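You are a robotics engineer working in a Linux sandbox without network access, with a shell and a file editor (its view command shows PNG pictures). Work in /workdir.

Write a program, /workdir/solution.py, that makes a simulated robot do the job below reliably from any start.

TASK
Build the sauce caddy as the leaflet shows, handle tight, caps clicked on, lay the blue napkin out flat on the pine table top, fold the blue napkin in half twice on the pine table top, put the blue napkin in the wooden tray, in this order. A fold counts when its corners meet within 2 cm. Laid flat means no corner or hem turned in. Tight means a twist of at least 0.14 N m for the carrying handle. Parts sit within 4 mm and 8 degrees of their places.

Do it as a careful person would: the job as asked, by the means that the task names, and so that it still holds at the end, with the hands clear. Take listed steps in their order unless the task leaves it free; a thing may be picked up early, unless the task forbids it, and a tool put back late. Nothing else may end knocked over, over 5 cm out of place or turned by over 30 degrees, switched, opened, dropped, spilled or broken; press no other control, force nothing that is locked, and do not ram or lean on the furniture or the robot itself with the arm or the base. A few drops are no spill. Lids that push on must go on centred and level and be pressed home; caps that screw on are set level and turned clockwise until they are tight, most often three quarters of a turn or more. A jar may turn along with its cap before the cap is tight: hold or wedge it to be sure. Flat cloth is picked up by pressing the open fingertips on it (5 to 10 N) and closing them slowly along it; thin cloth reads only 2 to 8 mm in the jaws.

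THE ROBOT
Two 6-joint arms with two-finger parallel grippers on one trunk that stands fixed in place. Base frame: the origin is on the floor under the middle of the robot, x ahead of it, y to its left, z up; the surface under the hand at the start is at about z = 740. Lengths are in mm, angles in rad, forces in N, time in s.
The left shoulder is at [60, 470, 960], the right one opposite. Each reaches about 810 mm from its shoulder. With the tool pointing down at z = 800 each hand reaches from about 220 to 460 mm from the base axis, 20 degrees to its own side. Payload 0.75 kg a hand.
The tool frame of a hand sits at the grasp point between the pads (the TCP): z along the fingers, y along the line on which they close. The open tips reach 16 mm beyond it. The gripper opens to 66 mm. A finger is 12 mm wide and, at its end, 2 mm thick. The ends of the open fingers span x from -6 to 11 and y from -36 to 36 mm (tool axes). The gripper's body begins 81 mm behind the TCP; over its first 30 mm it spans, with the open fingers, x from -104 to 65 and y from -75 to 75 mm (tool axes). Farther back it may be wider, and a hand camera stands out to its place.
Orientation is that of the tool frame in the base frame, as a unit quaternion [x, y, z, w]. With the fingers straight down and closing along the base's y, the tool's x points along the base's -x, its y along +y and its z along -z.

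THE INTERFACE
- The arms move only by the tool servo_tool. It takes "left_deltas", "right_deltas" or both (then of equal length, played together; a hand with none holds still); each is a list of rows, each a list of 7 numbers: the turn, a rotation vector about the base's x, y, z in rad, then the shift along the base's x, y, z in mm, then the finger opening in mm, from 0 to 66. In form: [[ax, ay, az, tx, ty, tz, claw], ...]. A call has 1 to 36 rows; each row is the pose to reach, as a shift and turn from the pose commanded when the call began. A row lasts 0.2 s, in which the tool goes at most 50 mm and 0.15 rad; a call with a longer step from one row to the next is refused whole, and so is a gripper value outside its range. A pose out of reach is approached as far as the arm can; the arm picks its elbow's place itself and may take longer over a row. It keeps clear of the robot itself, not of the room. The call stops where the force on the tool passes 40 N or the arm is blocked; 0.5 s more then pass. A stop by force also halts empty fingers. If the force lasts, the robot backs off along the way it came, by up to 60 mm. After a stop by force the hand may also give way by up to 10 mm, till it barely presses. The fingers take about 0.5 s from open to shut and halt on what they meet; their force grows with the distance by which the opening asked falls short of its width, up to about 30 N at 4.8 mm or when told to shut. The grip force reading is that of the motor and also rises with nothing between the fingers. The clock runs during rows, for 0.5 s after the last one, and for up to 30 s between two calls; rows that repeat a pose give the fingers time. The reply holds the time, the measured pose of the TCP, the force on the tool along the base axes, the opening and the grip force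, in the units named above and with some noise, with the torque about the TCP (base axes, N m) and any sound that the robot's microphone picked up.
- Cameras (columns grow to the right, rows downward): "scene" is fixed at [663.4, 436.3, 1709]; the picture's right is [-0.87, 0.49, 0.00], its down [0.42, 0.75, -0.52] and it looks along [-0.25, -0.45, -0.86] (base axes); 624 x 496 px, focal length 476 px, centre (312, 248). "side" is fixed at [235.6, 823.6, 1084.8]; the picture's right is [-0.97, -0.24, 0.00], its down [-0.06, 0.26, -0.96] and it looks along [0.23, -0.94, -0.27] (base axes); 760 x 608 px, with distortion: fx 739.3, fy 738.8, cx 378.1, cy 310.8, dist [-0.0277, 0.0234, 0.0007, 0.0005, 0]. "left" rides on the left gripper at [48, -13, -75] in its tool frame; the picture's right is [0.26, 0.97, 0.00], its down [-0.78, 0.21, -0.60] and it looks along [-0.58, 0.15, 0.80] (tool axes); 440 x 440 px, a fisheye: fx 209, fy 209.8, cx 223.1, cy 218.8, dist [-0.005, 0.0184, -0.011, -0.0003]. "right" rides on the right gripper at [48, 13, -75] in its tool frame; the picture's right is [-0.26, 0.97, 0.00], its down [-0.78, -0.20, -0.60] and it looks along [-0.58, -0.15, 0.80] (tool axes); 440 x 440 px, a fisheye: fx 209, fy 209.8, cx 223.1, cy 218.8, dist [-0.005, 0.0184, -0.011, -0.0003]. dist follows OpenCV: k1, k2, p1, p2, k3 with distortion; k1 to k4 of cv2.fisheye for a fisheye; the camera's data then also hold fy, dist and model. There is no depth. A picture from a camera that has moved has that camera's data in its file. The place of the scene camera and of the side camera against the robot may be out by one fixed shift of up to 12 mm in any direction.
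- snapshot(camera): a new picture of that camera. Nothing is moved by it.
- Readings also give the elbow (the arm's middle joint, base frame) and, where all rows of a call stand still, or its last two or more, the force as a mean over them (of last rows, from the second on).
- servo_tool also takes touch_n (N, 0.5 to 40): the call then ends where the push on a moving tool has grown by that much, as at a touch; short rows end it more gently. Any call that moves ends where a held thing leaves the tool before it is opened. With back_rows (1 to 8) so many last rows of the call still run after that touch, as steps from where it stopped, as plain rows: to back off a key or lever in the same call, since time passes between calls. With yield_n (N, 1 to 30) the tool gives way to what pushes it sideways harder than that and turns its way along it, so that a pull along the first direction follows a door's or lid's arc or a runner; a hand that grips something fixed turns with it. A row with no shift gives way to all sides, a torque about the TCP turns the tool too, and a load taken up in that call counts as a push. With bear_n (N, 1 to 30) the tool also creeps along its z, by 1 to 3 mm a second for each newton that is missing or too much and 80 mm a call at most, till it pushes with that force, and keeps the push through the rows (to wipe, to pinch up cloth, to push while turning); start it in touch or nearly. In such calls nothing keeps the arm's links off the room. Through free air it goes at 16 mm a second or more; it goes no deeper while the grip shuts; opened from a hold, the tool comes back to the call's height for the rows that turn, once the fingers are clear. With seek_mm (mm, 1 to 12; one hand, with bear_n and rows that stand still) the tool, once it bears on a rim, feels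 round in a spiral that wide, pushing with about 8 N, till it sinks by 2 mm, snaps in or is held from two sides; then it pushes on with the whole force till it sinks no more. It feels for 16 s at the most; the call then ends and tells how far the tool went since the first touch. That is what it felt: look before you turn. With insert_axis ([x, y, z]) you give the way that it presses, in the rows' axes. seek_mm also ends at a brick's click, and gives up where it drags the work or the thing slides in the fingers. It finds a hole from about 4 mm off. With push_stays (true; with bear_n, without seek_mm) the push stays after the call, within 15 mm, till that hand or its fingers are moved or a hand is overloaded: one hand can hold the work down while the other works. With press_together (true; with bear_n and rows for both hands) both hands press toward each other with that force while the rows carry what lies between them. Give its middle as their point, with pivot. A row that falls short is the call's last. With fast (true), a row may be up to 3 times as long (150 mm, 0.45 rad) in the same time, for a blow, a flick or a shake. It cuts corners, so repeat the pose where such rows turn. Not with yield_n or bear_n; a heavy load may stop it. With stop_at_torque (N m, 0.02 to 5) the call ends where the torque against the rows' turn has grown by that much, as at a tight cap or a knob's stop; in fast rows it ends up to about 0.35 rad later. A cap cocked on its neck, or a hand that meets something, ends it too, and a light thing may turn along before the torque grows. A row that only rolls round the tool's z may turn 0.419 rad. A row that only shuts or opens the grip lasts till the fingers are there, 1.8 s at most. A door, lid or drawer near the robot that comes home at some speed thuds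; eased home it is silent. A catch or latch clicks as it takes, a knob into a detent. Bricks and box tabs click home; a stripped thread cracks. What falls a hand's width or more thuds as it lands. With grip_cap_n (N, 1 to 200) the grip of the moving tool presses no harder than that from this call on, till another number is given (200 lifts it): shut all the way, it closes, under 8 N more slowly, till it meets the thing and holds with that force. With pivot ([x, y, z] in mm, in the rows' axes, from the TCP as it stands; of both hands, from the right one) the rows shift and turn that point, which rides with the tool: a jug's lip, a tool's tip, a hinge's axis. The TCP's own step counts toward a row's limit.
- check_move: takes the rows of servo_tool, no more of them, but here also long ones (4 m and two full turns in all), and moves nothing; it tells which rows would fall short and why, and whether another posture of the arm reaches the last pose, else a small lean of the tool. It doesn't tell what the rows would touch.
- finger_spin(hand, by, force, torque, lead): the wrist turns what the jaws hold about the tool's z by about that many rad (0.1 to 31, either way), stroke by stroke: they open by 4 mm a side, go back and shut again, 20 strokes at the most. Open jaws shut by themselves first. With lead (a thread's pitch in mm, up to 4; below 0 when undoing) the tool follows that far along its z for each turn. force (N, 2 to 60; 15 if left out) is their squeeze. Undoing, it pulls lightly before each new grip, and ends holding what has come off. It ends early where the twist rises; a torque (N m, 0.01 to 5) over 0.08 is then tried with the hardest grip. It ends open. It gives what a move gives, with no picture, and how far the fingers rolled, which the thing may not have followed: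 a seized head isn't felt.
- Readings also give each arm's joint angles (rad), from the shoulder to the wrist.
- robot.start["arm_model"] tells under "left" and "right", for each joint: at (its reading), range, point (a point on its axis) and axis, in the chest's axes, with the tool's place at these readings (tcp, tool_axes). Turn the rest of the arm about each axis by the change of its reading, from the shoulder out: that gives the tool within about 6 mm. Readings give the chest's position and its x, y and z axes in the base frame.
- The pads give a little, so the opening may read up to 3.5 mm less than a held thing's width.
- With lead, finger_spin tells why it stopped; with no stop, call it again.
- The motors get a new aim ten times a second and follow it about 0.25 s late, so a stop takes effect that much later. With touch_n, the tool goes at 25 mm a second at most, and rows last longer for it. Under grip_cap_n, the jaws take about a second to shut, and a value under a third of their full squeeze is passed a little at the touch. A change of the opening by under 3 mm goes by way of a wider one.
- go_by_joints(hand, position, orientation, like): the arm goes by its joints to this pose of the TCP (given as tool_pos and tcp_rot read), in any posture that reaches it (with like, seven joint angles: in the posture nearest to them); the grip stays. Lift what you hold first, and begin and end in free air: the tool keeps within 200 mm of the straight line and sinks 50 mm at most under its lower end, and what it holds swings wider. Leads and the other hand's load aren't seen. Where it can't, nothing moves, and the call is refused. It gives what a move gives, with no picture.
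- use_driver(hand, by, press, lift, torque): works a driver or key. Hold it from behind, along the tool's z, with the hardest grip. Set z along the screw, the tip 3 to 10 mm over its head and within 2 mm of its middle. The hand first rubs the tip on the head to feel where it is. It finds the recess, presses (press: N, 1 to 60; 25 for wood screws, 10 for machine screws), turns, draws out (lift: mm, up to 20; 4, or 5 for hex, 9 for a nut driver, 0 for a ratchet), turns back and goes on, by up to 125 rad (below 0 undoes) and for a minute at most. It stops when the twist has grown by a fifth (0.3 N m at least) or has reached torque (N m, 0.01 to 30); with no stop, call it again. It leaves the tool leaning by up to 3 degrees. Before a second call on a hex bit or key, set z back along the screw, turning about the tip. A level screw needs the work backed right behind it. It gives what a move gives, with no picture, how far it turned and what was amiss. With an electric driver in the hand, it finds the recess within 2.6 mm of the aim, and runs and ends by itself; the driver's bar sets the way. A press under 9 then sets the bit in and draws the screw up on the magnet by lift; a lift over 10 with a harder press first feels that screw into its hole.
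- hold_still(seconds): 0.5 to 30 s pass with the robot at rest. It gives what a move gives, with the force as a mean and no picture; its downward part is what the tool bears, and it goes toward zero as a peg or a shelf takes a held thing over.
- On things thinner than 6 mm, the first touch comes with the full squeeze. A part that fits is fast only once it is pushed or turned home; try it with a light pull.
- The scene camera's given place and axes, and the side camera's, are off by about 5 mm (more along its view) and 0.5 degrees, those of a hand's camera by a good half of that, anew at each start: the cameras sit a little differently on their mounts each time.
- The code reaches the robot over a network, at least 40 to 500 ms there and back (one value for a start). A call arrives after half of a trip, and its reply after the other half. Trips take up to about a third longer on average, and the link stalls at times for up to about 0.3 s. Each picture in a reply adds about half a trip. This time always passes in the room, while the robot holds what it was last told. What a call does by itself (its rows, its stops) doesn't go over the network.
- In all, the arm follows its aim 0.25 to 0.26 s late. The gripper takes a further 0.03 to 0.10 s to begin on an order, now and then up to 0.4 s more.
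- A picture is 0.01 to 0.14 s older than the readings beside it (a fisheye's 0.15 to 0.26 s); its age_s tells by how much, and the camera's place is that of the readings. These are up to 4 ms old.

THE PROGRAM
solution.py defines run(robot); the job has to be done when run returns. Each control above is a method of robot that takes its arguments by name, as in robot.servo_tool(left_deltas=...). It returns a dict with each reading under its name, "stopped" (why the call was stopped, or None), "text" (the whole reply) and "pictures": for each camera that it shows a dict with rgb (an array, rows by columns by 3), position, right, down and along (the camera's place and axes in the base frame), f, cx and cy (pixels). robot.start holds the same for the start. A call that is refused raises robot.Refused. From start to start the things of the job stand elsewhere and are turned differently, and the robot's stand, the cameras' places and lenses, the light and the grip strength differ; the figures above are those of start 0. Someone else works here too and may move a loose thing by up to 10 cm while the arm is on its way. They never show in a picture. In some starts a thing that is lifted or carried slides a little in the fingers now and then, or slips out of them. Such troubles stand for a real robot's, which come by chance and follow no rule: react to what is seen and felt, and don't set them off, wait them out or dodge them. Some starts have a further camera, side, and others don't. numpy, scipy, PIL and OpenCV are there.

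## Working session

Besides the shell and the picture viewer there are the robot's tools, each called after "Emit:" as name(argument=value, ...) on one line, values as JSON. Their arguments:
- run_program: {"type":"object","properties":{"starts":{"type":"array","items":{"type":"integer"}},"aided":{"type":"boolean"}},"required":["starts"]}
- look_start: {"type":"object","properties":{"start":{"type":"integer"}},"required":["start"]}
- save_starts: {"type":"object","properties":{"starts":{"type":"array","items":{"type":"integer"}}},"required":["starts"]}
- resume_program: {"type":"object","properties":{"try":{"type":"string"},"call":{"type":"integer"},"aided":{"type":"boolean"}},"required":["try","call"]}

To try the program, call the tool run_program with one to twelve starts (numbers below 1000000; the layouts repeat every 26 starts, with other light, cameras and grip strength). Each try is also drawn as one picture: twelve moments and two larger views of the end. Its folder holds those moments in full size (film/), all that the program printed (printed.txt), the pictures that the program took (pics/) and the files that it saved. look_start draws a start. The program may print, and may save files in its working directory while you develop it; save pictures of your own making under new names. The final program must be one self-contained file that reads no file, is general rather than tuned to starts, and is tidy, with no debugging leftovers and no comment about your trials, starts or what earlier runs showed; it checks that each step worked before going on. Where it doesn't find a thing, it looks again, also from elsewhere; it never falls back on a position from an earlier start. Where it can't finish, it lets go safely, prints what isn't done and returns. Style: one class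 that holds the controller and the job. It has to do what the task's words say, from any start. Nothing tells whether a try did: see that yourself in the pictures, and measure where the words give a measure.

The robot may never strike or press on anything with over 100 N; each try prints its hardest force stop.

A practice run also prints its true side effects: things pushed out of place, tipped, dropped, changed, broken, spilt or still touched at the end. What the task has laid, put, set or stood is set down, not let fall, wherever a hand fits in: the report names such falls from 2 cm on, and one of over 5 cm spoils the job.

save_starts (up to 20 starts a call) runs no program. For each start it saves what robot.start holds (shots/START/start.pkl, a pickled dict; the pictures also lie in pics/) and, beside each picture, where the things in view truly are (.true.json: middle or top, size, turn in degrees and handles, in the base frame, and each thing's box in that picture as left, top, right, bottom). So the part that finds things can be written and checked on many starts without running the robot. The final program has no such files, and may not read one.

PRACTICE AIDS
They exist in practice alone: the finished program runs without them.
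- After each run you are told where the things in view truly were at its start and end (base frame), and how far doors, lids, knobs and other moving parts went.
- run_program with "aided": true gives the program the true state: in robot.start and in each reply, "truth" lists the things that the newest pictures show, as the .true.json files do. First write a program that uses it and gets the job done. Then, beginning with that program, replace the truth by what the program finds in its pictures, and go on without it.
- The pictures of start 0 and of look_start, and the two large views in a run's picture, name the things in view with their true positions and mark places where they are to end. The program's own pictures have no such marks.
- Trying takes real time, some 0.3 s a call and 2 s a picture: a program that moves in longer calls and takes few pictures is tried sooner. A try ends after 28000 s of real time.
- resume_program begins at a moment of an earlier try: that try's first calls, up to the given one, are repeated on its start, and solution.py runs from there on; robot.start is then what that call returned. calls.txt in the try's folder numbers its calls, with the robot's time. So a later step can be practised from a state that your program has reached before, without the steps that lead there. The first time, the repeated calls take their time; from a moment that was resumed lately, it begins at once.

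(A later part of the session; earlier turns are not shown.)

```bash
cd /workdir; cat src/50_motion.py src/70_planning.py dev/wrap.py src/30_room.py
```

```text
class Job:
    """Controls the robot and does the job. A step that can't be done raises RuntimeError."""

    def __init__(self, robot):
        self.robot = robot
        self.reading = dict(robot.start)
        self.snaps = self.steps_done = 0
        self.things = {}
        self.heap = np.zeros((0, 3))
        self.bench = self.napkin = None
        self.crease = np.inf
        self.cameras = {}
        self.arms = {}
        for name, picture in robot.start['pictures'].items():
            camera = self.cameras[name] = Record(pine=None, mount=self.camera_pose(picture))
            if name in HANDS:
                camera.mount = compose(invert(self.read_pose(name)), camera.mount)
                camera.error = unknown([.006] * 3 + [3, 3, 6])
                self.arms[name] = Record(
                    error=unknown([.025, .02, .02, .06, .04, .05, 5, 5, 5]), gap=OPEN, load=None,
                    play=np.radians([.08, .5, .4, .15, .25, .1]), slack=np.zeros(6))
            else:
                camera.error = unknown([.009] * 3 + [8, 8, 12])

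    # ------------------------------------------------------------ moving

    def call(self, control, **arguments):
        reply = getattr(self.robot, control)(**arguments)
        self.reading.update(reply)
        self.snaps += any(line.startswith('heard') and 'snap' in line for line in reply['text'].split('\n'))
        self.follow_up()
        return reply

    def read_pose(self, hand):
        return (np.array(self.reading[hand + '_tool_pos'], float),
                Rotation.from_quat(self.reading[hand + '_tcp_rot']).as_matrix())

    def gap(self, hand):
        return self.reading[hand + '_finger_gap']

    def joints(self, hand):
        return inverse(hand, *self.read_pose(hand), self.reading[hand + '_joint angles'][4])

    def joints_for(self, hand, pose, roll=0.):
        error = self.arms[hand].error.value
        return inverse(hand, pose[0] - error[6:], pose[1], roll) - error[:6]

    def tool(self, hand, joints=None):
        """Where the tool truly is, now or at these joint readings."""
        error = self.arms[hand].error.value
        pos, rot = forward(hand, (self.joints(hand) if joints is None else joints) + error[:6])
        return pos + error[6:], rot

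    def send(self, steps, **options):
        """Plays (shift, turn) steps, counted from the present command, in calls of legal size."""
        still = (np.zeros(3), np.eye(3))
        rows = {hand: [still] for hand in steps}
        for row in zip(*steps.values()):
            count = 1 + int(max(max(norm(pos - done[-1][0]) / 49.5,
                                    norm(turn_vector(rot @ done[-1][1].T)) / .148)
                                for (pos, rot), done in zip(row, rows.values())))
            for step, done in zip(row, rows.values()):
                done += between(done[-1], step, count)
        for first in range(0, max(map(len, rows.values())) - 1, 36):
            reply = self.call('servo_tool', **options, **{
                hand + '_deltas': [np.r_[turn_vector(rot @ done[first][1].T), pos - done[first][0],
                                         self.arms[hand].gap].tolist()
                                   for pos, rot in done[first + 1:first + 37]]
                for hand, done in rows.items()})
            if reply['stopped'] or 'out of reach' in reply['text']:
                return {**reply, 'stopped': reply['stopped'] or 'out of reach'}
        return reply

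    def stay(self, hands, rows, **options):
        return self.send({hand: [(np.zeros(3), np.eye(3))] * rows for hand in hands}, **options)

    def grip(self, hand, gap, **options):
        self.arms[hand].gap = gap
        return self.stay([hand], 4, **options)

    def slide_fingers(self, hands, gap, drifts=None, **options):
        """Opens or shuts the fingers slowly; for each mm that they shut, a hand turns and shifts by its drift."""
        for _ in range(4):
            count = int(max(abs(gap - self.gap(hand)) for hand in hands) / 4) + 2
            rows = {}
            for hand in hands:
                gaps = np.clip([*np.linspace(self.gap(hand), gap, count), gap, gap], 0, OPEN)
                moves = np.outer(gaps[0] - gaps[1:], drifts[hand] if drifts else np.zeros(6))
                rows[hand + '_deltas'] = np.c_[moves, gaps[:-1]].tolist()
                self.arms[hand].gap = gap
            reply = self.call('servo_tool', **rows, **options)
            if not reply['stopped'] and all(abs(self.gap(hand) - gap) < 10 for hand in hands):
                break

    def follow(self, tracks, speed=1., rest=0, **options):
        """Moves along tracks of joint angles, leading each joint by the lag that weight and friction cause."""
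        poses = [[forward(hand, q) for q in track] for hand, track in tracks.items()]
        lengths = np.max([[max(norm(b[0] - a[0]) / 36, norm(turn_vector(b[1] @ a[1].T)) / .11)
                           for a, b in zip(way, way[1:])] for way in poses], 0)
        marks = np.r_[0, np.cumsum(lengths + 1e-6)]
        time = np.linspace(0, 1, int(marks[-1] / speed) + 3)[1:]
        eased = marks[-1] * (time - .1 * np.sin(2 * np.pi * time) - .025 * np.sin(4 * np.pi * time))
        steps, before = {}, {}
        for hand, track in tracks.items():
            arm = self.arms[hand]
            before[hand], last, steps[hand] = arm.slack, track[0], []
            start = forward(hand, last - sag(last) + arm.slack * arm.play)
            for q in np.transpose([np.interp(eased, marks, joint) for joint in np.transpose(track)]):
                arm.slack = np.clip(arm.slack + (q - last) / .0015, -1, 1)
                pos, rot = forward(hand, q - sag(q) + arm.slack * arm.play)
                steps[hand].append((pos - start[0], rot @ start[1].T))
                last = q
            steps[hand] += steps[hand][-1:] * rest
        reply = self.send(steps, **options)
        if not (reply['stopped'] or options) and marks[-1] < 5:
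            for hand, track in tracks.items():
                arm = self.arms[hand]
                reversal = (arm.slack - before[hand]) * (abs(track[-1] - track[0]) > .02)
                short = np.clip(track[-1] - self.joints(hand), -.012, .012)
                arm.play = np.clip(arm.play + .07 * reversal * short, 0, .022)
        return reply

    def line(self, hand, poses, start=None):
        """The track that leads straight from pose to pose."""
        track = [self.joints(hand) if start is None else start]
        for a, b in zip([self.tool(hand, track[0]), *poses], poses):
            for pose in between(a, b, 12):
                track.append(self.joints_for(hand, pose, track[-1][3]))
        return track

    def swing(self, hand, pose):
        """The track on which all joints turn evenly to a pose."""
        return list(np.linspace(self.joints(hand), self.joints_for(hand, pose), 25))

    def move(self, hand, *poses, **options):
        return self.follow({hand: self.line(hand, poses)}, **options)

    def settle(self, hand, pose, tolerance=1.5, tries=4):
        """Moves to a pose, and on until the soft arm has really got there."""
        for _ in range(tries):
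            pos, rot = self.tool(hand)
            if (norm((pose[0] - pos) * (1, 1, .4)) < tolerance
                    and norm(turn_vector(pose[1] @ rot.T)) < .015 * tolerance):
                return True
            if self.move(hand, pose, speed=.5, rest=1)['stopped']:
                break
        return False

    def empty_hands(self):
        return [hand for hand in HANDS if self.arms[hand].gap > 0]

    def rest_pose(self, hand):
        return np.array([290., 600. * SIDE[hand], 1060.]), pointing(.3 * SIDE[hand])

    # ------------------------------------------------------------ planning

    def arm_spheres(self, hand, track, gap=None):
        """Spheres that cover the arm and its load, for each set of joint angles."""
        arm = self.arms[hand]
        body = hand_spheres(hand, self.gap(hand) if gap is None else gap)
        for thing in self.carried(hand) if gap is None else ():
            pos, rot = compose(invert(self.tool(hand)), (thing.pos, thing.rot))
            spheres = thing_spheres(thing)
            body = np.vstack([body, np.c_[spheres[:, :3] @ rot.T + pos, spheres[:, 3]]])
        centres = []
        for q in track:
            elbow, wrist, rot = arm_frames(hand, q + arm.error.value[:6])
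            centres.append(np.vstack([(body[:, :3] + UP * HAND_LENGTH) @ rot.T + wrist,
                                      np.linspace(elbow, wrist, 6)]))
        return np.array(centres) + arm.error.value[6:], np.r_[body[:, 3], [48] * 6]

    def clearance(self, hand, track, gap=None, ignore=()):
        """How far the arm keeps from everything; given a gap, as if empty and the other parked."""
        centres, radii = self.arm_spheres(hand, track, gap)
        room = centres[..., 2] - TABLE + np.where(radii < 8, 30, 0)
        room = np.minimum(room, norm((centres - SHOULDER[hand])[..., :2]) - 90
                          + 3 * np.maximum(centres[..., 2] - SHOULDER[hand][2], 0))
        room = np.minimum(room, block_distance(centres[..., ::2] - STAND))
        skipped = [thing.name for thing in (*ignore, *self.carried(hand))]
        for thing in self.things.values():
            if thing.pos is not None and thing.name not in skipped:
                room = np.minimum(room, distance_to(thing, centres))
        if len(self.heap):
            room = np.minimum(room, KDTree(self.heap).query(centres, distance_upper_bound=120)[0] - 4)
        if gap is None:
            others, sizes = self.arm_spheres(OTHER[hand], [self.joints(OTHER[hand])])
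            for centre, size in zip(others[0][sizes > 10], sizes[sizes > 10]):
                room = np.minimum(room, norm(centres - centre) - size - 10)
        return (room - radii).min(1)

    def apart(self, tracks):
        """How far the arms keep from each other on tracks that they follow together."""
        if len(tracks) < 2:
            return np.inf
        (a, size_a), (b, size_b) = [self.arm_spheres(hand, track[::-2], OPEN) for hand, track in tracks.items()]
        return (norm(a[:, :, None] - b[:, None]) - size_a[:, None] - size_b).min()

    def swing_to(self, poses, **options):
        """Swings one arm or both to their poses, on a way as wide as keeps them apart."""
        direct = {hand: self.swing(hand, pose) for hand, pose in poses.items()}
        bow = np.outer(np.sin(np.linspace(0, np.pi, 25)).clip(0) ** .7, np.eye(6)[0])
        choices = [{hand: list(track - width * bow) for hand, track in direct.items()} for width in (0, .1, .2, .3)]
        self.follow(max(choices, key=lambda tracks: min(round(self.apart(tracks), 0), 40)), **options)

    def awkwardness(self, hand, poses, gap, headroom=0., ignore=()):
        """A cost for each pose, which is come at from above; infinite where it can't be taken."""
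        joints = np.array([[self.joints_for(hand, raised(pose, height))
                            for height in np.linspace(0, headroom, 3 if headroom else 1)]
                           for pose in poses])
        cost = np.full(len(poses), np.inf)
        fine = within_limits(joints).all(1)
        if fine.any():
            q = joints[fine]
            room = self.clearance(hand, q.reshape(-1, 6), gap, ignore).reshape(len(q), -1).min(1)
            cost[fine] = (np.where(room > 1, 4 * np.exp(-room.clip(0) / 8), np.inf)
                          + 1.5 * ramp(q[:, :, 2].min(1), 1.1, .5) ** 2 + 1.5 * ramp(abs(q[:, 0, 4]), .6, 0) ** 2
                          + ramp(q[:, 0, 1], 1.1, 1.2) + .3 * q[:, 0, 3] ** 2 + .04 * q[:, 0, 5] ** 2)
        return cost

    def overhead(self, hand, pose, z):
        """The pose raised to a height, and drawn in as far as the arm's reach demands."""
        pos = at_height(pose[0], max(z, pose[0][2]))
        least_bend = JOINT_LOW[2] - .05 + .4 * ramp(pos[2] - pose[0][2], 60, 120)
        for _ in range(20):
            if self.joints_for(hand, (pos, pose[1]))[2] > least_bend:
                break
            pos = pos + 12 * unit((SHOULDER[hand] - pos) * (1, 1, 0))
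        return pos, pose[1]

    def travel(self, hand, pose, speed=1.):
        for _ in range(4):
            self.follow({hand: self.way_to(hand, pose)}, speed, rest=2)
            if norm(self.tool(hand)[0] - pose[0]) < 30:
                return
        raise RuntimeError(f'the {hand} arm does not get to where it is sent')

    def way_to(self, hand, pose):
        """A track to a pose in free air that keeps clear of everything."""
        ways = []
        for z in (0, 880, 920, 960, 1000, 1050, 1100, 1160):
            track = self.line(hand, [self.overhead(hand, self.tool(hand), z)])
            top = self.joints_for(hand, self.overhead(hand, pose, z))
            track += list(np.linspace(track[-1], top, 30)) + self.line(hand, [pose], top)
            room = self.clearance(hand, track)
            ways.append((min(room[12:44].min(), 30), -z, track))
            if ways[-1][0] == 30:
                break
        return max(ways)[2]

    def park(self, hand):
        if norm(self.tool(hand)[0] - self.rest_pose(hand)[0]) > 40:
            self.travel(hand, self.rest_pose(hand))

    def best_grasp(self, hand, thing, pose, tilt, gap, ignore=()):
        """The cost and heading of the best grasp at this tilt, were the thing at this pose."""
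        headings = bearing((pose[0] - SHOULDER[hand]) @ pose[1]) * (pose[1][2, 2] > .9) + np.arange(24) * np.pi / 12
        cost = self.awkwardness(hand, [grasp_on(thing, pose, heading, tilt) for heading in headings],
                                gap, HOVER, [thing, *ignore])
        return cost.min(), headings[cost.argmin()]

    def grasp_costs(self, hand, thing, pose, play, tilts=TILTS):
        gap = min(OPEN, grasp_of(thing)[2] + play)
        return np.array([self.best_grasp(hand, thing, pose, tilt, gap, self.mates(thing, pose))[0]
                         + (.5 if tilt >= 0 else 1.5) * abs(tilt) for tilt in tilts])

    def mates(self, thing, pose):
        """The part that the thing is joined to, if the pose is its seat."""
        return [thing.base] if norm(pose[0] - self.seat(thing)[0]) < 1 else []

    def viewpoint(self, target, places):
        """The hand and pose, with the camera at one of the places, from which to see a point best."""
        options = []
        for hand in self.empty_hands():
            poses, penalties = [], []
            for place, heading, tilt in product(places, np.arange(12) * np.pi / 6, (0, .35, .7)):
                rot = pointing(heading, tilt)
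                off_axis = np.arccos(unit(target - place) @ rot[:, 2])
                if off_axis < .3 or (off_axis < .75 and -.3 < unit(target - place) @ rot[:, 0] < .05):
                    poses.append((place - rot @ self.cameras[hand].mount[0], rot))
                    penalties.append(off_axis + norm(target - place) / 300
                                     + norm(place - self.tool(hand)[0]) / 1500)
            if poses:
                cost = self.awkwardness(hand, [raised(pose, -20) for pose in poses], OPEN, 20) + penalties
                options.append((cost.min(), hand, poses[cost.argmin()]))
        cost, hand, pose = min(options, default=(np.inf, None, None))
        return (hand, pose) if np.isfinite(cost) else None

    def look_at(self, target, places):
        """The views of a point from the best of the places: one, or none if no hand gets there."""
        found = self.viewpoint(target, places)
        if not found:
            return []
        hand, pose = found
        self.park(OTHER[hand])
        self.arms[hand].gap = OPEN
        self.travel(hand, pose)
        return [self.look(hand)]

import pickle, traceback, time as _time
cv2.setNumThreads(1)
class Recorder:
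    def __init__(s,rb):
        s.rb=rb;s.start=rb.start;s.Refused=rb.Refused;s.f=open('rec.pkl','wb');s.n=0;s.put('start',{},rb.start)
    def put(s,name,k,r):
        r=dict(r);r['pictures']={c:{**p,'rgb':cv2.imencode('.png',p['rgb'])[1]} for c,p in r.get('pictures',{}).items()}
        pickle.dump((name,k,r),s.f);s.f.flush()
    def __getattr__(s,name):
        def f(**k):
            r=getattr(s.rb,name)(**k);s.n+=1;s.put(name,k,r);return r
        return f
exec(open('/workdir/dev/hooks.py').read())
def run(robot):
    m=__import__('re').match(r'#resume (\S+) (\d+)',BODY)
    job=DevJob.restore(Recorder(robot),m[1],int(m[2])) if m else DevJob(Recorder(robot));t0=_time.time()
    try: exec(open('/workdir/dev/cx.py').read()+BODY,{**globals(),'job':job})
    except Exception:
        job.say(traceback.format_exc());print(traceback.format_exc().splitlines()[-1])
    job.keep();job.say('END real',round(_time.time()-t0),'cpu',round(_time.process_time()))
# ---------------------------------------------------------------- room to move

def hand_spheres(hand, gap):
    """Spheres (x, y, z, radius) that cover the gripper, in the tool frame."""
    spheres = [(-12, 0, -112, 34), (-75, 0, -116, 28), (-97, 0, -116, 28), (0, 0, -150, 42),
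               (0, 0, -200, 45), (53, -13 * SIDE[hand], -84, 17), (20, 0, -92, 16)]
    spheres += [(x, y * half, -90, 19) for x, half in ((0, 62), (-22, 40)) for y in np.linspace(-1, 1, 7)]
    for z, y, radius, xs in ((12, 1, 4, (0, 7)), (0, 4.5, 5, (-3, 3, 8)), (-14, 8.5, 7, (-6, 8)),
                             (-29, 14, 11, (-9, 12)), (-48, 17, 13, (-13, 16)), (-66, 17, 13, (-14, 14))):
        spheres += [(x, side * (gap / 2 + y), z, radius) for x in xs for side in (-1, 1)]
    return np.array(spheres, float)


def thing_spheres(thing):
    if thing.kind == 'caddy':
        return np.c_[grid(UP * 22, 50, 50, 25), np.full(25, 22)]
    return np.array([(0, 0, z, radius) for radius, low, high in CYLINDERS[thing.kind]
                     for z in np.linspace(low + radius, max(low + radius, high - radius / 2), 4)])


def block_distance(excess):
    return norm(np.maximum(excess, 0)) + np.minimum(excess.max(-1), 0)


def distance_to(thing, points):
    local = (points - thing.pos) @ thing.rot
    x, y, z = np.moveaxis(local, -1, 0)
    if thing.kind == 'table':
        return BOX['table'][0] - x
    if thing.kind == 'leaflet':
        face = (z * LEAFLET_LEAN - x * LEAFLET_HEIGHT) / np.hypot(LEAFLET_LEAN, LEAFLET_HEIGHT)
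        depth = np.max([face, x - LEAFLET_DEPTH, z - LEAFLET_HEIGHT], 0)
        return block_distance(np.stack([depth, abs(y) - LEAFLET_HALF], -1)) - 8
    if thing.kind == 'tray':
        half, _, top = BOX['tray']
        return block_distance(np.stack([abs(np.maximum(abs(x), abs(y)) - half + 3) - 3, z - top], -1))
    if thing.kind == 'caddy':
        return block_distance(abs(local) - BOX['caddy'])
    return np.min([block_distance(np.stack([np.hypot(x, y) - radius, np.maximum(low - z, z - high)], -1))
                   for radius, low, high in CYLINDERS[thing.kind]], 0)


def room_among(things, points):
    """How far places on the table are from its edges and from the things."""
    return np.min([(BOX['table'] - abs(points - thing.pos))[..., :2].min(-1) - 10 if thing.kind == 'table'
                   else distance_to(thing, points + UP * 10) for thing in things if thing.pos is not None], 0)


def hull_points(thing):
    if thing.kind in BOX:
        local = np.vstack([grid(UP * z, 1, 1, .5) for z in (0, 1)]) * BOX[thing.kind]
    else:
        local = np.vstack([ring(radius, z, 12) for radius, z in PROFILE[thing.kind]])
    return local @ thing.rot.T + thing.pos


def raised(pose, height):
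    return pose[0] + UP * height, pose[1]


def pinch_pose(point, rot):
    """The tool's pose with its fingertips on the table."""
    return at_height(point, TABLE + 5 * abs(rot[2, 0])) - rot @ FINGERTIP, rot


def grasp_of(thing):
    return (FALLEN_GRASP if thing.fall else GRASP)[thing.kind]


def grasp_on(thing, pose, heading, tilt):
    """The tool's pose for gripping a round thing that has this pose."""
    height, between_pads, _ = grasp_of(thing)
    rot = pointing(heading, tilt)
    return compose(pose, (UP * height - rot @ between_pads, rot))
```

```bash
cd /workdir; cat src/80_caddy.py
```

```text
    # ------------------------------------------------------------ handling parts

    def seat(self, thing):
        """Where the part belongs, on its base as that stands now."""
        return compose((thing.base.pos, thing.base.rot), (thing.offset, np.eye(3)))

    def carried(self, hand):
        load = self.arms[hand].load
        if load is None:
            return []
        return [load] + [thing for thing in self.things.values() if thing.fitted and load.kind == 'caddy']

    def follow_up(self):
        """Moves what the hands hold along with them, and fitted parts along with their bases."""
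        for hand, arm in self.arms.items():
            if arm.load is not None:
                arm.load.pos, arm.load.rot = compose(self.tool(hand), arm.hold)
        for thing in self.things.values():
            if thing.fitted:
                thing.pos, thing.rot = self.seat(thing)

    def find_plate(self, views):
        """Turns the caddy's frame so that the brass plate lies toward its -y."""
        caddy = self.things['caddy']
        sides = [caddy.rot @ rot_z(k * np.pi / 2) for k in range(4)]

        def evidence(view):
            view = self.isolate(view, caddy)
            brass, weight = np.transpose([brassiness(view, caddy.pos, rot) for rot in sides])
            return (np.clip(brass, 0, .25) - .09) * weight

        total, unseen = sum(map(evidence, views), np.zeros(4)), [0, 1, 2, 3]
        while unseen and not (total.max() > .15 and np.sort(total)[2] < .01):
            side = max(unseen, key=total.__getitem__)
            unseen.remove(side)
            places = [sides[side] @ (x, -y, z) + caddy.pos
                      for x in (-80, 0, 80) for y, z in ((170, 150), (200, 190), (230, 250))]
            for view in self.look_at(sides[side] @ (0, -68, 14) + caddy.pos, places):
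                total += 3 * evidence(view)
        caddy.rot = sides[total.argmax()]

    def pick(self, hand, thing, tilt):
        """Takes a part up from the table; tells whether it is in the hand."""
        arm, width = self.arms[hand], grasp_of(thing)[2]
        self.park(OTHER[hand])
        cost, heading = self.best_grasp(hand, thing, (thing.pos, thing.rot), tilt, min(OPEN, width + 22))
        planned = thing.pos

        def grasp():
            return grasp_on(thing, (thing.pos, thing.rot), heading, tilt)

        arm.gap = OPEN
        self.travel(hand, raised(grasp(), HOVER))
        for height in (20, 0):
            if not self.recheck([self.look(hand)], thing):
                thing.pos = None
            if thing.pos is None or norm(thing.pos - planned) > 12:
                self.move(hand, self.overhead(hand, self.tool(hand), TABLE + 200))
                return False
            arm.gap = min(OPEN, width + 22)
            self.settle(hand, raised(grasp(), height), 1.5 + height / 8)
        self.grip(hand, 0.)
        if abs(self.gap(hand) + 2 - width) > 6:
            self.let_go(hand)
            return False
        pos, rot = compose(invert(self.tool(hand)), (thing.pos, thing.rot))
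        middle = pos + rot[:, 2] * grasp_of(thing)[0]
        arm.load, arm.hold = thing, (pos - middle * (0, 1, 0), rot)
        self.move(hand, raised(self.tool(hand), HOVER), speed=.5, rest=2)
        return self.check_hold(hand, self.look(hand))

    def check_hold(self, hand, view):
        """Measures how the part lies in the fingers; tells whether it is still there."""
        arm = self.arms[hand]
        thing, tool = arm.load, (view.hand.pos, view.hand.rot)
        if self.gap(hand) < grasp_of(thing)[2] / 2:
            self.let_go(hand, OPEN)
            thing.pos = None
            return False
        fits = []
        for bonus, sigma, reaches in ((.08, [.007, .01, 0, .5, .2, .5], (5, 3, 2, 2)),
                                      (0, [.02, .05, 0, 1.5, .2, 2], (14, 9, 5, 3, 2, 2))):
            thing.pos, thing.rot = compose(tool, arm.hold)
            pads = (thing.pos + thing.rot[:, 2] * grasp_of(thing)[0], tool[1])
            fits.append((self.measure([view], thing, sigma, pads, reaches) + bonus, thing.pos, thing.rot))
        arm.hold = compose(invert(tool), max(fits, key=lambda fit: fit[0])[1:])
        self.follow_up()
        return True

    def let_go(self, hand, play=14):
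        """Opens the fingers till they are free, and lifts the hand off."""
        self.arms[hand].load = None
        for _ in range(3):
            self.grip(hand, min(OPEN, self.gap(hand) + play))
            if self.reading[hand + '_gripper_force'] < 2:
                break
        clear = self.overhead(hand, self.tool(hand), self.tool(hand)[0][2] + HOVER)
        if self.move(hand, clear, speed=.4, rest=2)['stopped']:
            self.move(hand, clear, speed=.4, rest=2)

    def holding_at(self, hand, pos, rot):
        """The tool's pose, near to this rotation, at which its load stands upright at pos."""
        offset, within = self.arms[hand].hold
        axis = rot @ within[:, 2]
        rot = turn(unit(np.cross(axis, UP)) * np.arccos(np.clip(axis[2], -1, 1))) @ rot
        return pos - rot @ offset, rot

    def held_tilt(self, hand):
        axis = self.arms[hand].hold[1][:, 2]
        return np.arctan2(-axis[0], -axis[2])

    def bring(self, hand, pose, height):
        """Carries the load to above a pose; gives the tool's rotation for setting it down."""
        thing, tilt = self.arms[hand].load, self.held_tilt(hand)
        _, heading = self.best_grasp(hand, thing, pose, tilt, self.gap(hand) + 12, self.mates(thing, pose))
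        rot = grasp_on(thing, pose, heading, tilt)[1]
        self.travel(hand, self.holding_at(hand, pose[0] + UP * height, rot), speed=.8)
        return rot

    def press(self, hand, force, rows, **options):
        return self.stay([hand], rows, bear_n=force, insert_axis=[0, 0, -1], **options)

    def lower(self, hand, pos):
        """Lowers the load to a place, or until it bears on something; gives the height that is left."""
        thing = self.arms[hand].load
        for _ in range(3):
            before = thing.pos[2]
            self.move(hand, self.holding_at(hand, pos, self.tool(hand)[1]), speed=.15, rest=1, touch_n=9)
            if thing.pos[2] < pos[2] + 1.5 or thing.pos[2] > before - 2:
                break
        return thing.pos[2] - pos[2]

    def set_down(self, hand, pos):
        """Stands the load on the table; a cap may be set on its rim, and then rights itself."""
        arm, thing, tilt = self.arms[hand], self.arms[hand].load, self.held_tilt(hand)
        if thing.kind == 'cap' and thing.fall:
            spare, pads = tilt - np.clip(tilt, *CAP_TILTS), np.array(grasp_of(thing)[1])
            arm.hold = compose((pads - rot_y(-spare) @ pads, rot_y(-spare)), arm.hold)
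            pos = pos + UP * 9 * np.sin(min(abs(spare) * 1.5, 1.5))
        rot = self.bring(hand, (pos, np.eye(3)), 30)
        if self.check_hold(hand, self.look(hand)):
            self.settle(hand, self.holding_at(hand, pos + UP * 10, rot), 2.)
            self.lower(hand, pos)
            self.let_go(hand, 50 if thing.fall else 22)
            thing.pos, thing.rot, thing.fall = None if thing.fall else pos, np.eye(3), 0.

    def offer_up(self, hand, thing, height):
        """Brings the held part to just above its seat, by sight; tells whether it is still held."""
        caddy = self.things['caddy']
        for _ in range(4):
            planned = self.seat(thing)
            rot = self.bring(hand, planned, height + 25)
            for extra, tolerance in ((7, 2.5), (0, 1.1)):
                view = self.look(hand)
                if not self.check_hold(hand, view):
                    return False
                if not self.recheck([view], caddy) and extra:
                    self.locate(caddy)
                    if norm(self.seat(thing)[0] - planned[0]) < 10:
                        self.bring(hand, planned, height + 25)
                if norm(self.seat(thing)[0] - planned[0]) >= 10:
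                    break
                target = self.seat(thing)[0] + UP * (height + extra)
                self.settle(hand, self.holding_at(hand, target, rot), tolerance, 6)
            else:
                return True
        raise RuntimeError('the caddy does not stay in its place')

    def engage(self, hand, thing, rim, home):
        """Slips the held part past the rim of its seat, down to home; tells whether it went in."""
        for attempt in range(4):
            if not self.offer_up(hand, thing, rim + 5):
                return False
            target = self.seat(thing)[0] + UP * home
            if self.lower(hand, target) > .6 * (rim - home) and attempt:
                self.press(hand, 4, 8, seek_mm=5)
            if thing.pos[2] - target[2] < .6 * (rim - home):
                return True
        raise RuntimeError(f'the {thing.name} does not go onto its seat')

    def roll(self, hand, centre, angle, **options):
        """Turns the upright hand about the vertical through a point."""
        pos, rot = self.tool(hand)
        return self.move(hand, *[(at_height(centre, pos[2]), pointing(bearing(-rot[:, 0]) + part))
                                 for part in np.linspace(0, angle, 5)[1:]], **options)

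    def screw_on(self, hand, handle):
        """Turns the handle home stroke by stroke, bearing down so that the caddy can't turn along."""
        if not self.engage(hand, handle, 12, 3):
            return False
        for _ in range(10):
            self.press(hand, 14, 6)
            stroke = np.clip(SIDE[hand] * self.joints(hand)[5] + 2.3, .1, 4.8)
            tight = False
            if self.roll(hand, self.tool(hand)[0], -stroke, bear_n=14, stop_at_torque=.24)['stopped']:
                for _ in range(3):
                    self.send({hand: [(np.zeros(3), rot_z(-.04 * min(row, 4))) for row in range(1, 7)]},
                              bear_n=16)
                    tight = self.reading[hand + '_moment'][2] > .26
                    if tight:
                        break
            self.press(hand, 1, 6)
            self.arms[hand].load, handle.fitted = None, True
            self.grip(hand, 50.)
            if tight:
                return True
            self.recheck([self.look(hand)], self.things['caddy'])
            self.roll(hand, handle.pos, 2.5 - SIDE[hand] * self.joints(hand)[5])
            heading = bearing(-self.tool(hand)[1][:, 0])
            self.settle(hand, grasp_on(handle, (handle.pos, np.eye(3)), heading, 0))
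            self.grip(hand, 0.)
            if self.gap(hand) < 20:
                self.let_go(hand)
                return False
        raise RuntimeError('the handle does not come tight')

    def put_in_well(self, hand, thing):
        return self.engage(hand, thing, BOX['caddy'][2] - WELL_FLOOR, 0)

    def click_on(self, hand, cap):
        """Presses the cap onto its bottle until it is heard to snap."""
        snaps = self.snaps
        for _ in range(3):
            if not self.engage(hand, cap, 11, 2):
                return False
            for force in (18, 25, 30):
                if self.snaps == snaps:
                    self.press(hand, force, 8)
            self.press(hand, 1, 8)
            if self.snaps > snaps:
                return True
        raise RuntimeError(f'the {cap.name} does not click on')

    def seated(self, hand, thing):
        """Lets go of a part, and tells whether it is then seen on its seat; a cap was heard to be."""
        thing.fitted = True
        self.let_go(hand, 10)
        view = self.look(hand)
        self.recheck([view], self.things['caddy'])
        return thing.kind == 'cap' or (
            self.measure([view], thing, [.01, .01, 0, 1, 1, 1], reaches=(4, 3, 2)) > .25
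            and norm(thing.pos - self.seat(thing)[0]) < 4)

    def route(self, thing):
        """The hand and tilt to take a part with, and where to stand it for the other hand, if need be."""
        here = {hand: self.grasp_costs(hand, thing, (thing.pos, thing.rot), 22) for hand in HANDS}
        there = {hand: self.grasp_costs(hand, thing, self.seat(thing), 10) for hand in HANDS}
        if thing.kind == 'handle':
            there = {hand: np.where(TILTS == 0, cost, np.inf) for hand, cost in there.items()}
        options = [((here[hand] + there[hand]).min(), hand, TILTS[(here[hand] + there[hand]).argmin()], None)
                   for hand in HANDS]
        last = min(HANDS, key=lambda hand: there[hand].min())
        for first in HANDS:
            if min(option[0] for option in options) > here[first].min() + there[last].min() + 2:
                spots = self.free_spots(thing)
                far = np.maximum(norm(spots - SHOULDER[last]), norm(spots - SHOULDER[first]) - 110)
                for spot in spots[np.argsort(far.clip(520) + norm(spots - thing.pos) / 20)[:20]]:
                    pose = (spot, np.eye(3))
                    onward = self.grasp_costs(last, thing, pose, 22, [TILTS[there[last].argmin()]])[0]
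                    cost = here[first] + self.grasp_costs(first, thing, pose, 22) + onward + there[last].min()
                    brink = ramp(spot[0] - self.things['table'].pos[0] + BOX['table'][0], 110, 40)
                    options.append((cost.min() + 1 + brink, first, TILTS[cost.argmin()], spot))
        return self.cheapest(options, thing)

    def way_up(self, thing):
        """The hand and tilt to take a fallen part with, and where to stand it up."""
        tilts = np.outer((1, -1), thing.fall - np.arange(-.6, 1.01, .1)).ravel()
        standing = tilts.clip(*CAP_TILTS) if thing.kind == 'cap' else tilts
        options, spots = [], self.free_spots(thing)
        for hand in HANDS:
            here = (self.grasp_costs(hand, thing, (thing.pos, thing.rot), 22, tilts)
                    + 8 * ramp(abs(tilts - standing), .6, 1.4))
            best = np.argsort(here)[:6]
            for spot in spots[np.argsort(abs(norm(spots - SHOULDER[hand]) - 500)
                                         + norm(spots - thing.pos) / 4 + abs(spots[:, 0] - 450) / 2)[:24:2]]:
                cost = here[best] + self.grasp_costs(hand, thing, (spot, np.eye(3)), 22, standing[best])
                options.append((cost.min(), hand, tilts[best[cost.argmin()]], spot))
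        return self.cheapest(options, thing)

    @staticmethod
    def cheapest(options, thing):
        cost, *plan = min(options, key=lambda option: option[0])
        if not np.isfinite(cost):
            raise RuntimeError(f'no hand can get at the {thing.name}')
        return plan

    def room_for(self, thing, places):
        others = [other for other in self.things.values() if other is not thing and not other.fitted]
        return np.minimum(room_among(others, places), KDTree(self.heap[:, :2]).query(places[..., :2])[0])

    def free_spots(self, thing):
        """Places on the table with room all round."""
        spots = grid(self.things['table'].pos, BOX['table'][0] - 65, BOX['table'][1], 25)
        return spots[self.room_for(thing, spots) > 50]

    def fit(self, thing, join):
        """Gets a part onto its seat, trying again until it is seen to sit there."""
        for _ in range(10):
            if thing.pos is None:
                self.locate(thing)
            hand, tilt, spot = self.way_up(thing) if thing.fall else self.route(thing)
            if not self.pick(hand, thing, tilt):
                continue
            if spot is not None:
                self.set_down(hand, spot)
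            elif join(hand, thing) and self.seated(hand, thing):
                return
            else:
                thing.fitted, thing.pos = False, None
        raise RuntimeError(f'the {thing.name} would not go on')

    def nearer(self, hand):
        """Where to draw the load along the table first, as the stretched arm can't raise much."""
        thing = self.arms[hand].load
        ways = np.linspace(thing.pos, grid(at_height(thing.pos, TABLE), 210, 210, 15), 12)
        room = self.room_for(thing, ways)
        ends = ways[-1][room.min(0) >= np.minimum(room[0] - 1, 100)]
        return ends[(norm((ends - SHOULDER[hand])[:, :2]).clip(420) + norm(ends - thing.pos) / 10).argmin()]

    def make_room(self):
        """Carries the empty caddy by its handle to where it is out of the napkin's way."""
        caddy, handle, table = (self.things[name] for name in ('caddy', 'handle', 'table'))
        hand, arm = 'left', self.arms['left']
        for _ in range(3):
            spots = grid(table.pos, *BOX['table'][:2], 10)
            cost = norm((spots - (380, self.bench[1] + 480, TABLE)) * (.5, 1, 0))
            pos = spots[(cost + 3 * np.maximum(135 - self.room_for(caddy, spots), 0)).argmin()]
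            if caddy.pos[1] > pos[1] - 70:
                return
            heading = bearing(caddy.pos + pos - 2 * SHOULDER[hand])
            self.park(OTHER[hand])
            arm.gap = 55.
            self.travel(hand, raised(grasp_on(handle, (handle.pos, np.eye(3)), heading, 0), HOVER))
            self.recheck([self.look(hand)], caddy)
            for height in (40, 0):
                self.settle(hand, raised(grasp_on(handle, (handle.pos, np.eye(3)), heading, 0), height), 2.)
            self.grip(hand, 0.)
            if self.gap(hand) > 20:
                arm.load, arm.hold = caddy, compose(invert(self.tool(hand)), (caddy.pos, caddy.rot))
                self.move(hand, self.holding_at(hand, self.nearer(hand) + UP * 6, pointing(heading)), speed=.3)
                self.move(hand, self.holding_at(hand, at_height(caddy.pos, TABLE + 35), pointing(heading)), speed=.3)
                self.travel(hand, self.holding_at(hand, pos + UP * 35, pointing(heading)), speed=.5)
                self.settle(hand, self.holding_at(hand, pos + UP * 10, pointing(heading)), 3.)
                self.lower(hand, pos)
            self.let_go(hand, 20)
            caddy.pos, caddy.rot = at_height(caddy.pos, TABLE), rot_z(bearing(caddy.rot[:, 0]))
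            if not self.recheck([self.look(hand)], caddy):
                self.locate(caddy)

    def build_caddy(self):
        """Fits the parts in the leaflet's three steps; one that gives trouble is tried again later."""
        for kinds, join in ((['handle'], self.screw_on), (['salt', 'bottle'], self.put_in_well),
                            (['cap'], self.click_on)):
            parts = [thing for thing in self.things.values() if thing.kind in kinds]
            for _ in range(2):
                parts = [part for part in parts if part.fitted or not self.attempt(self.fit, part, join)]
            if parts:
                raise RuntimeError('not fitted: ' + ', '.join(part.name for part in parts))
            if 'handle' in kinds:
                self.attempt(self.make_room)
```

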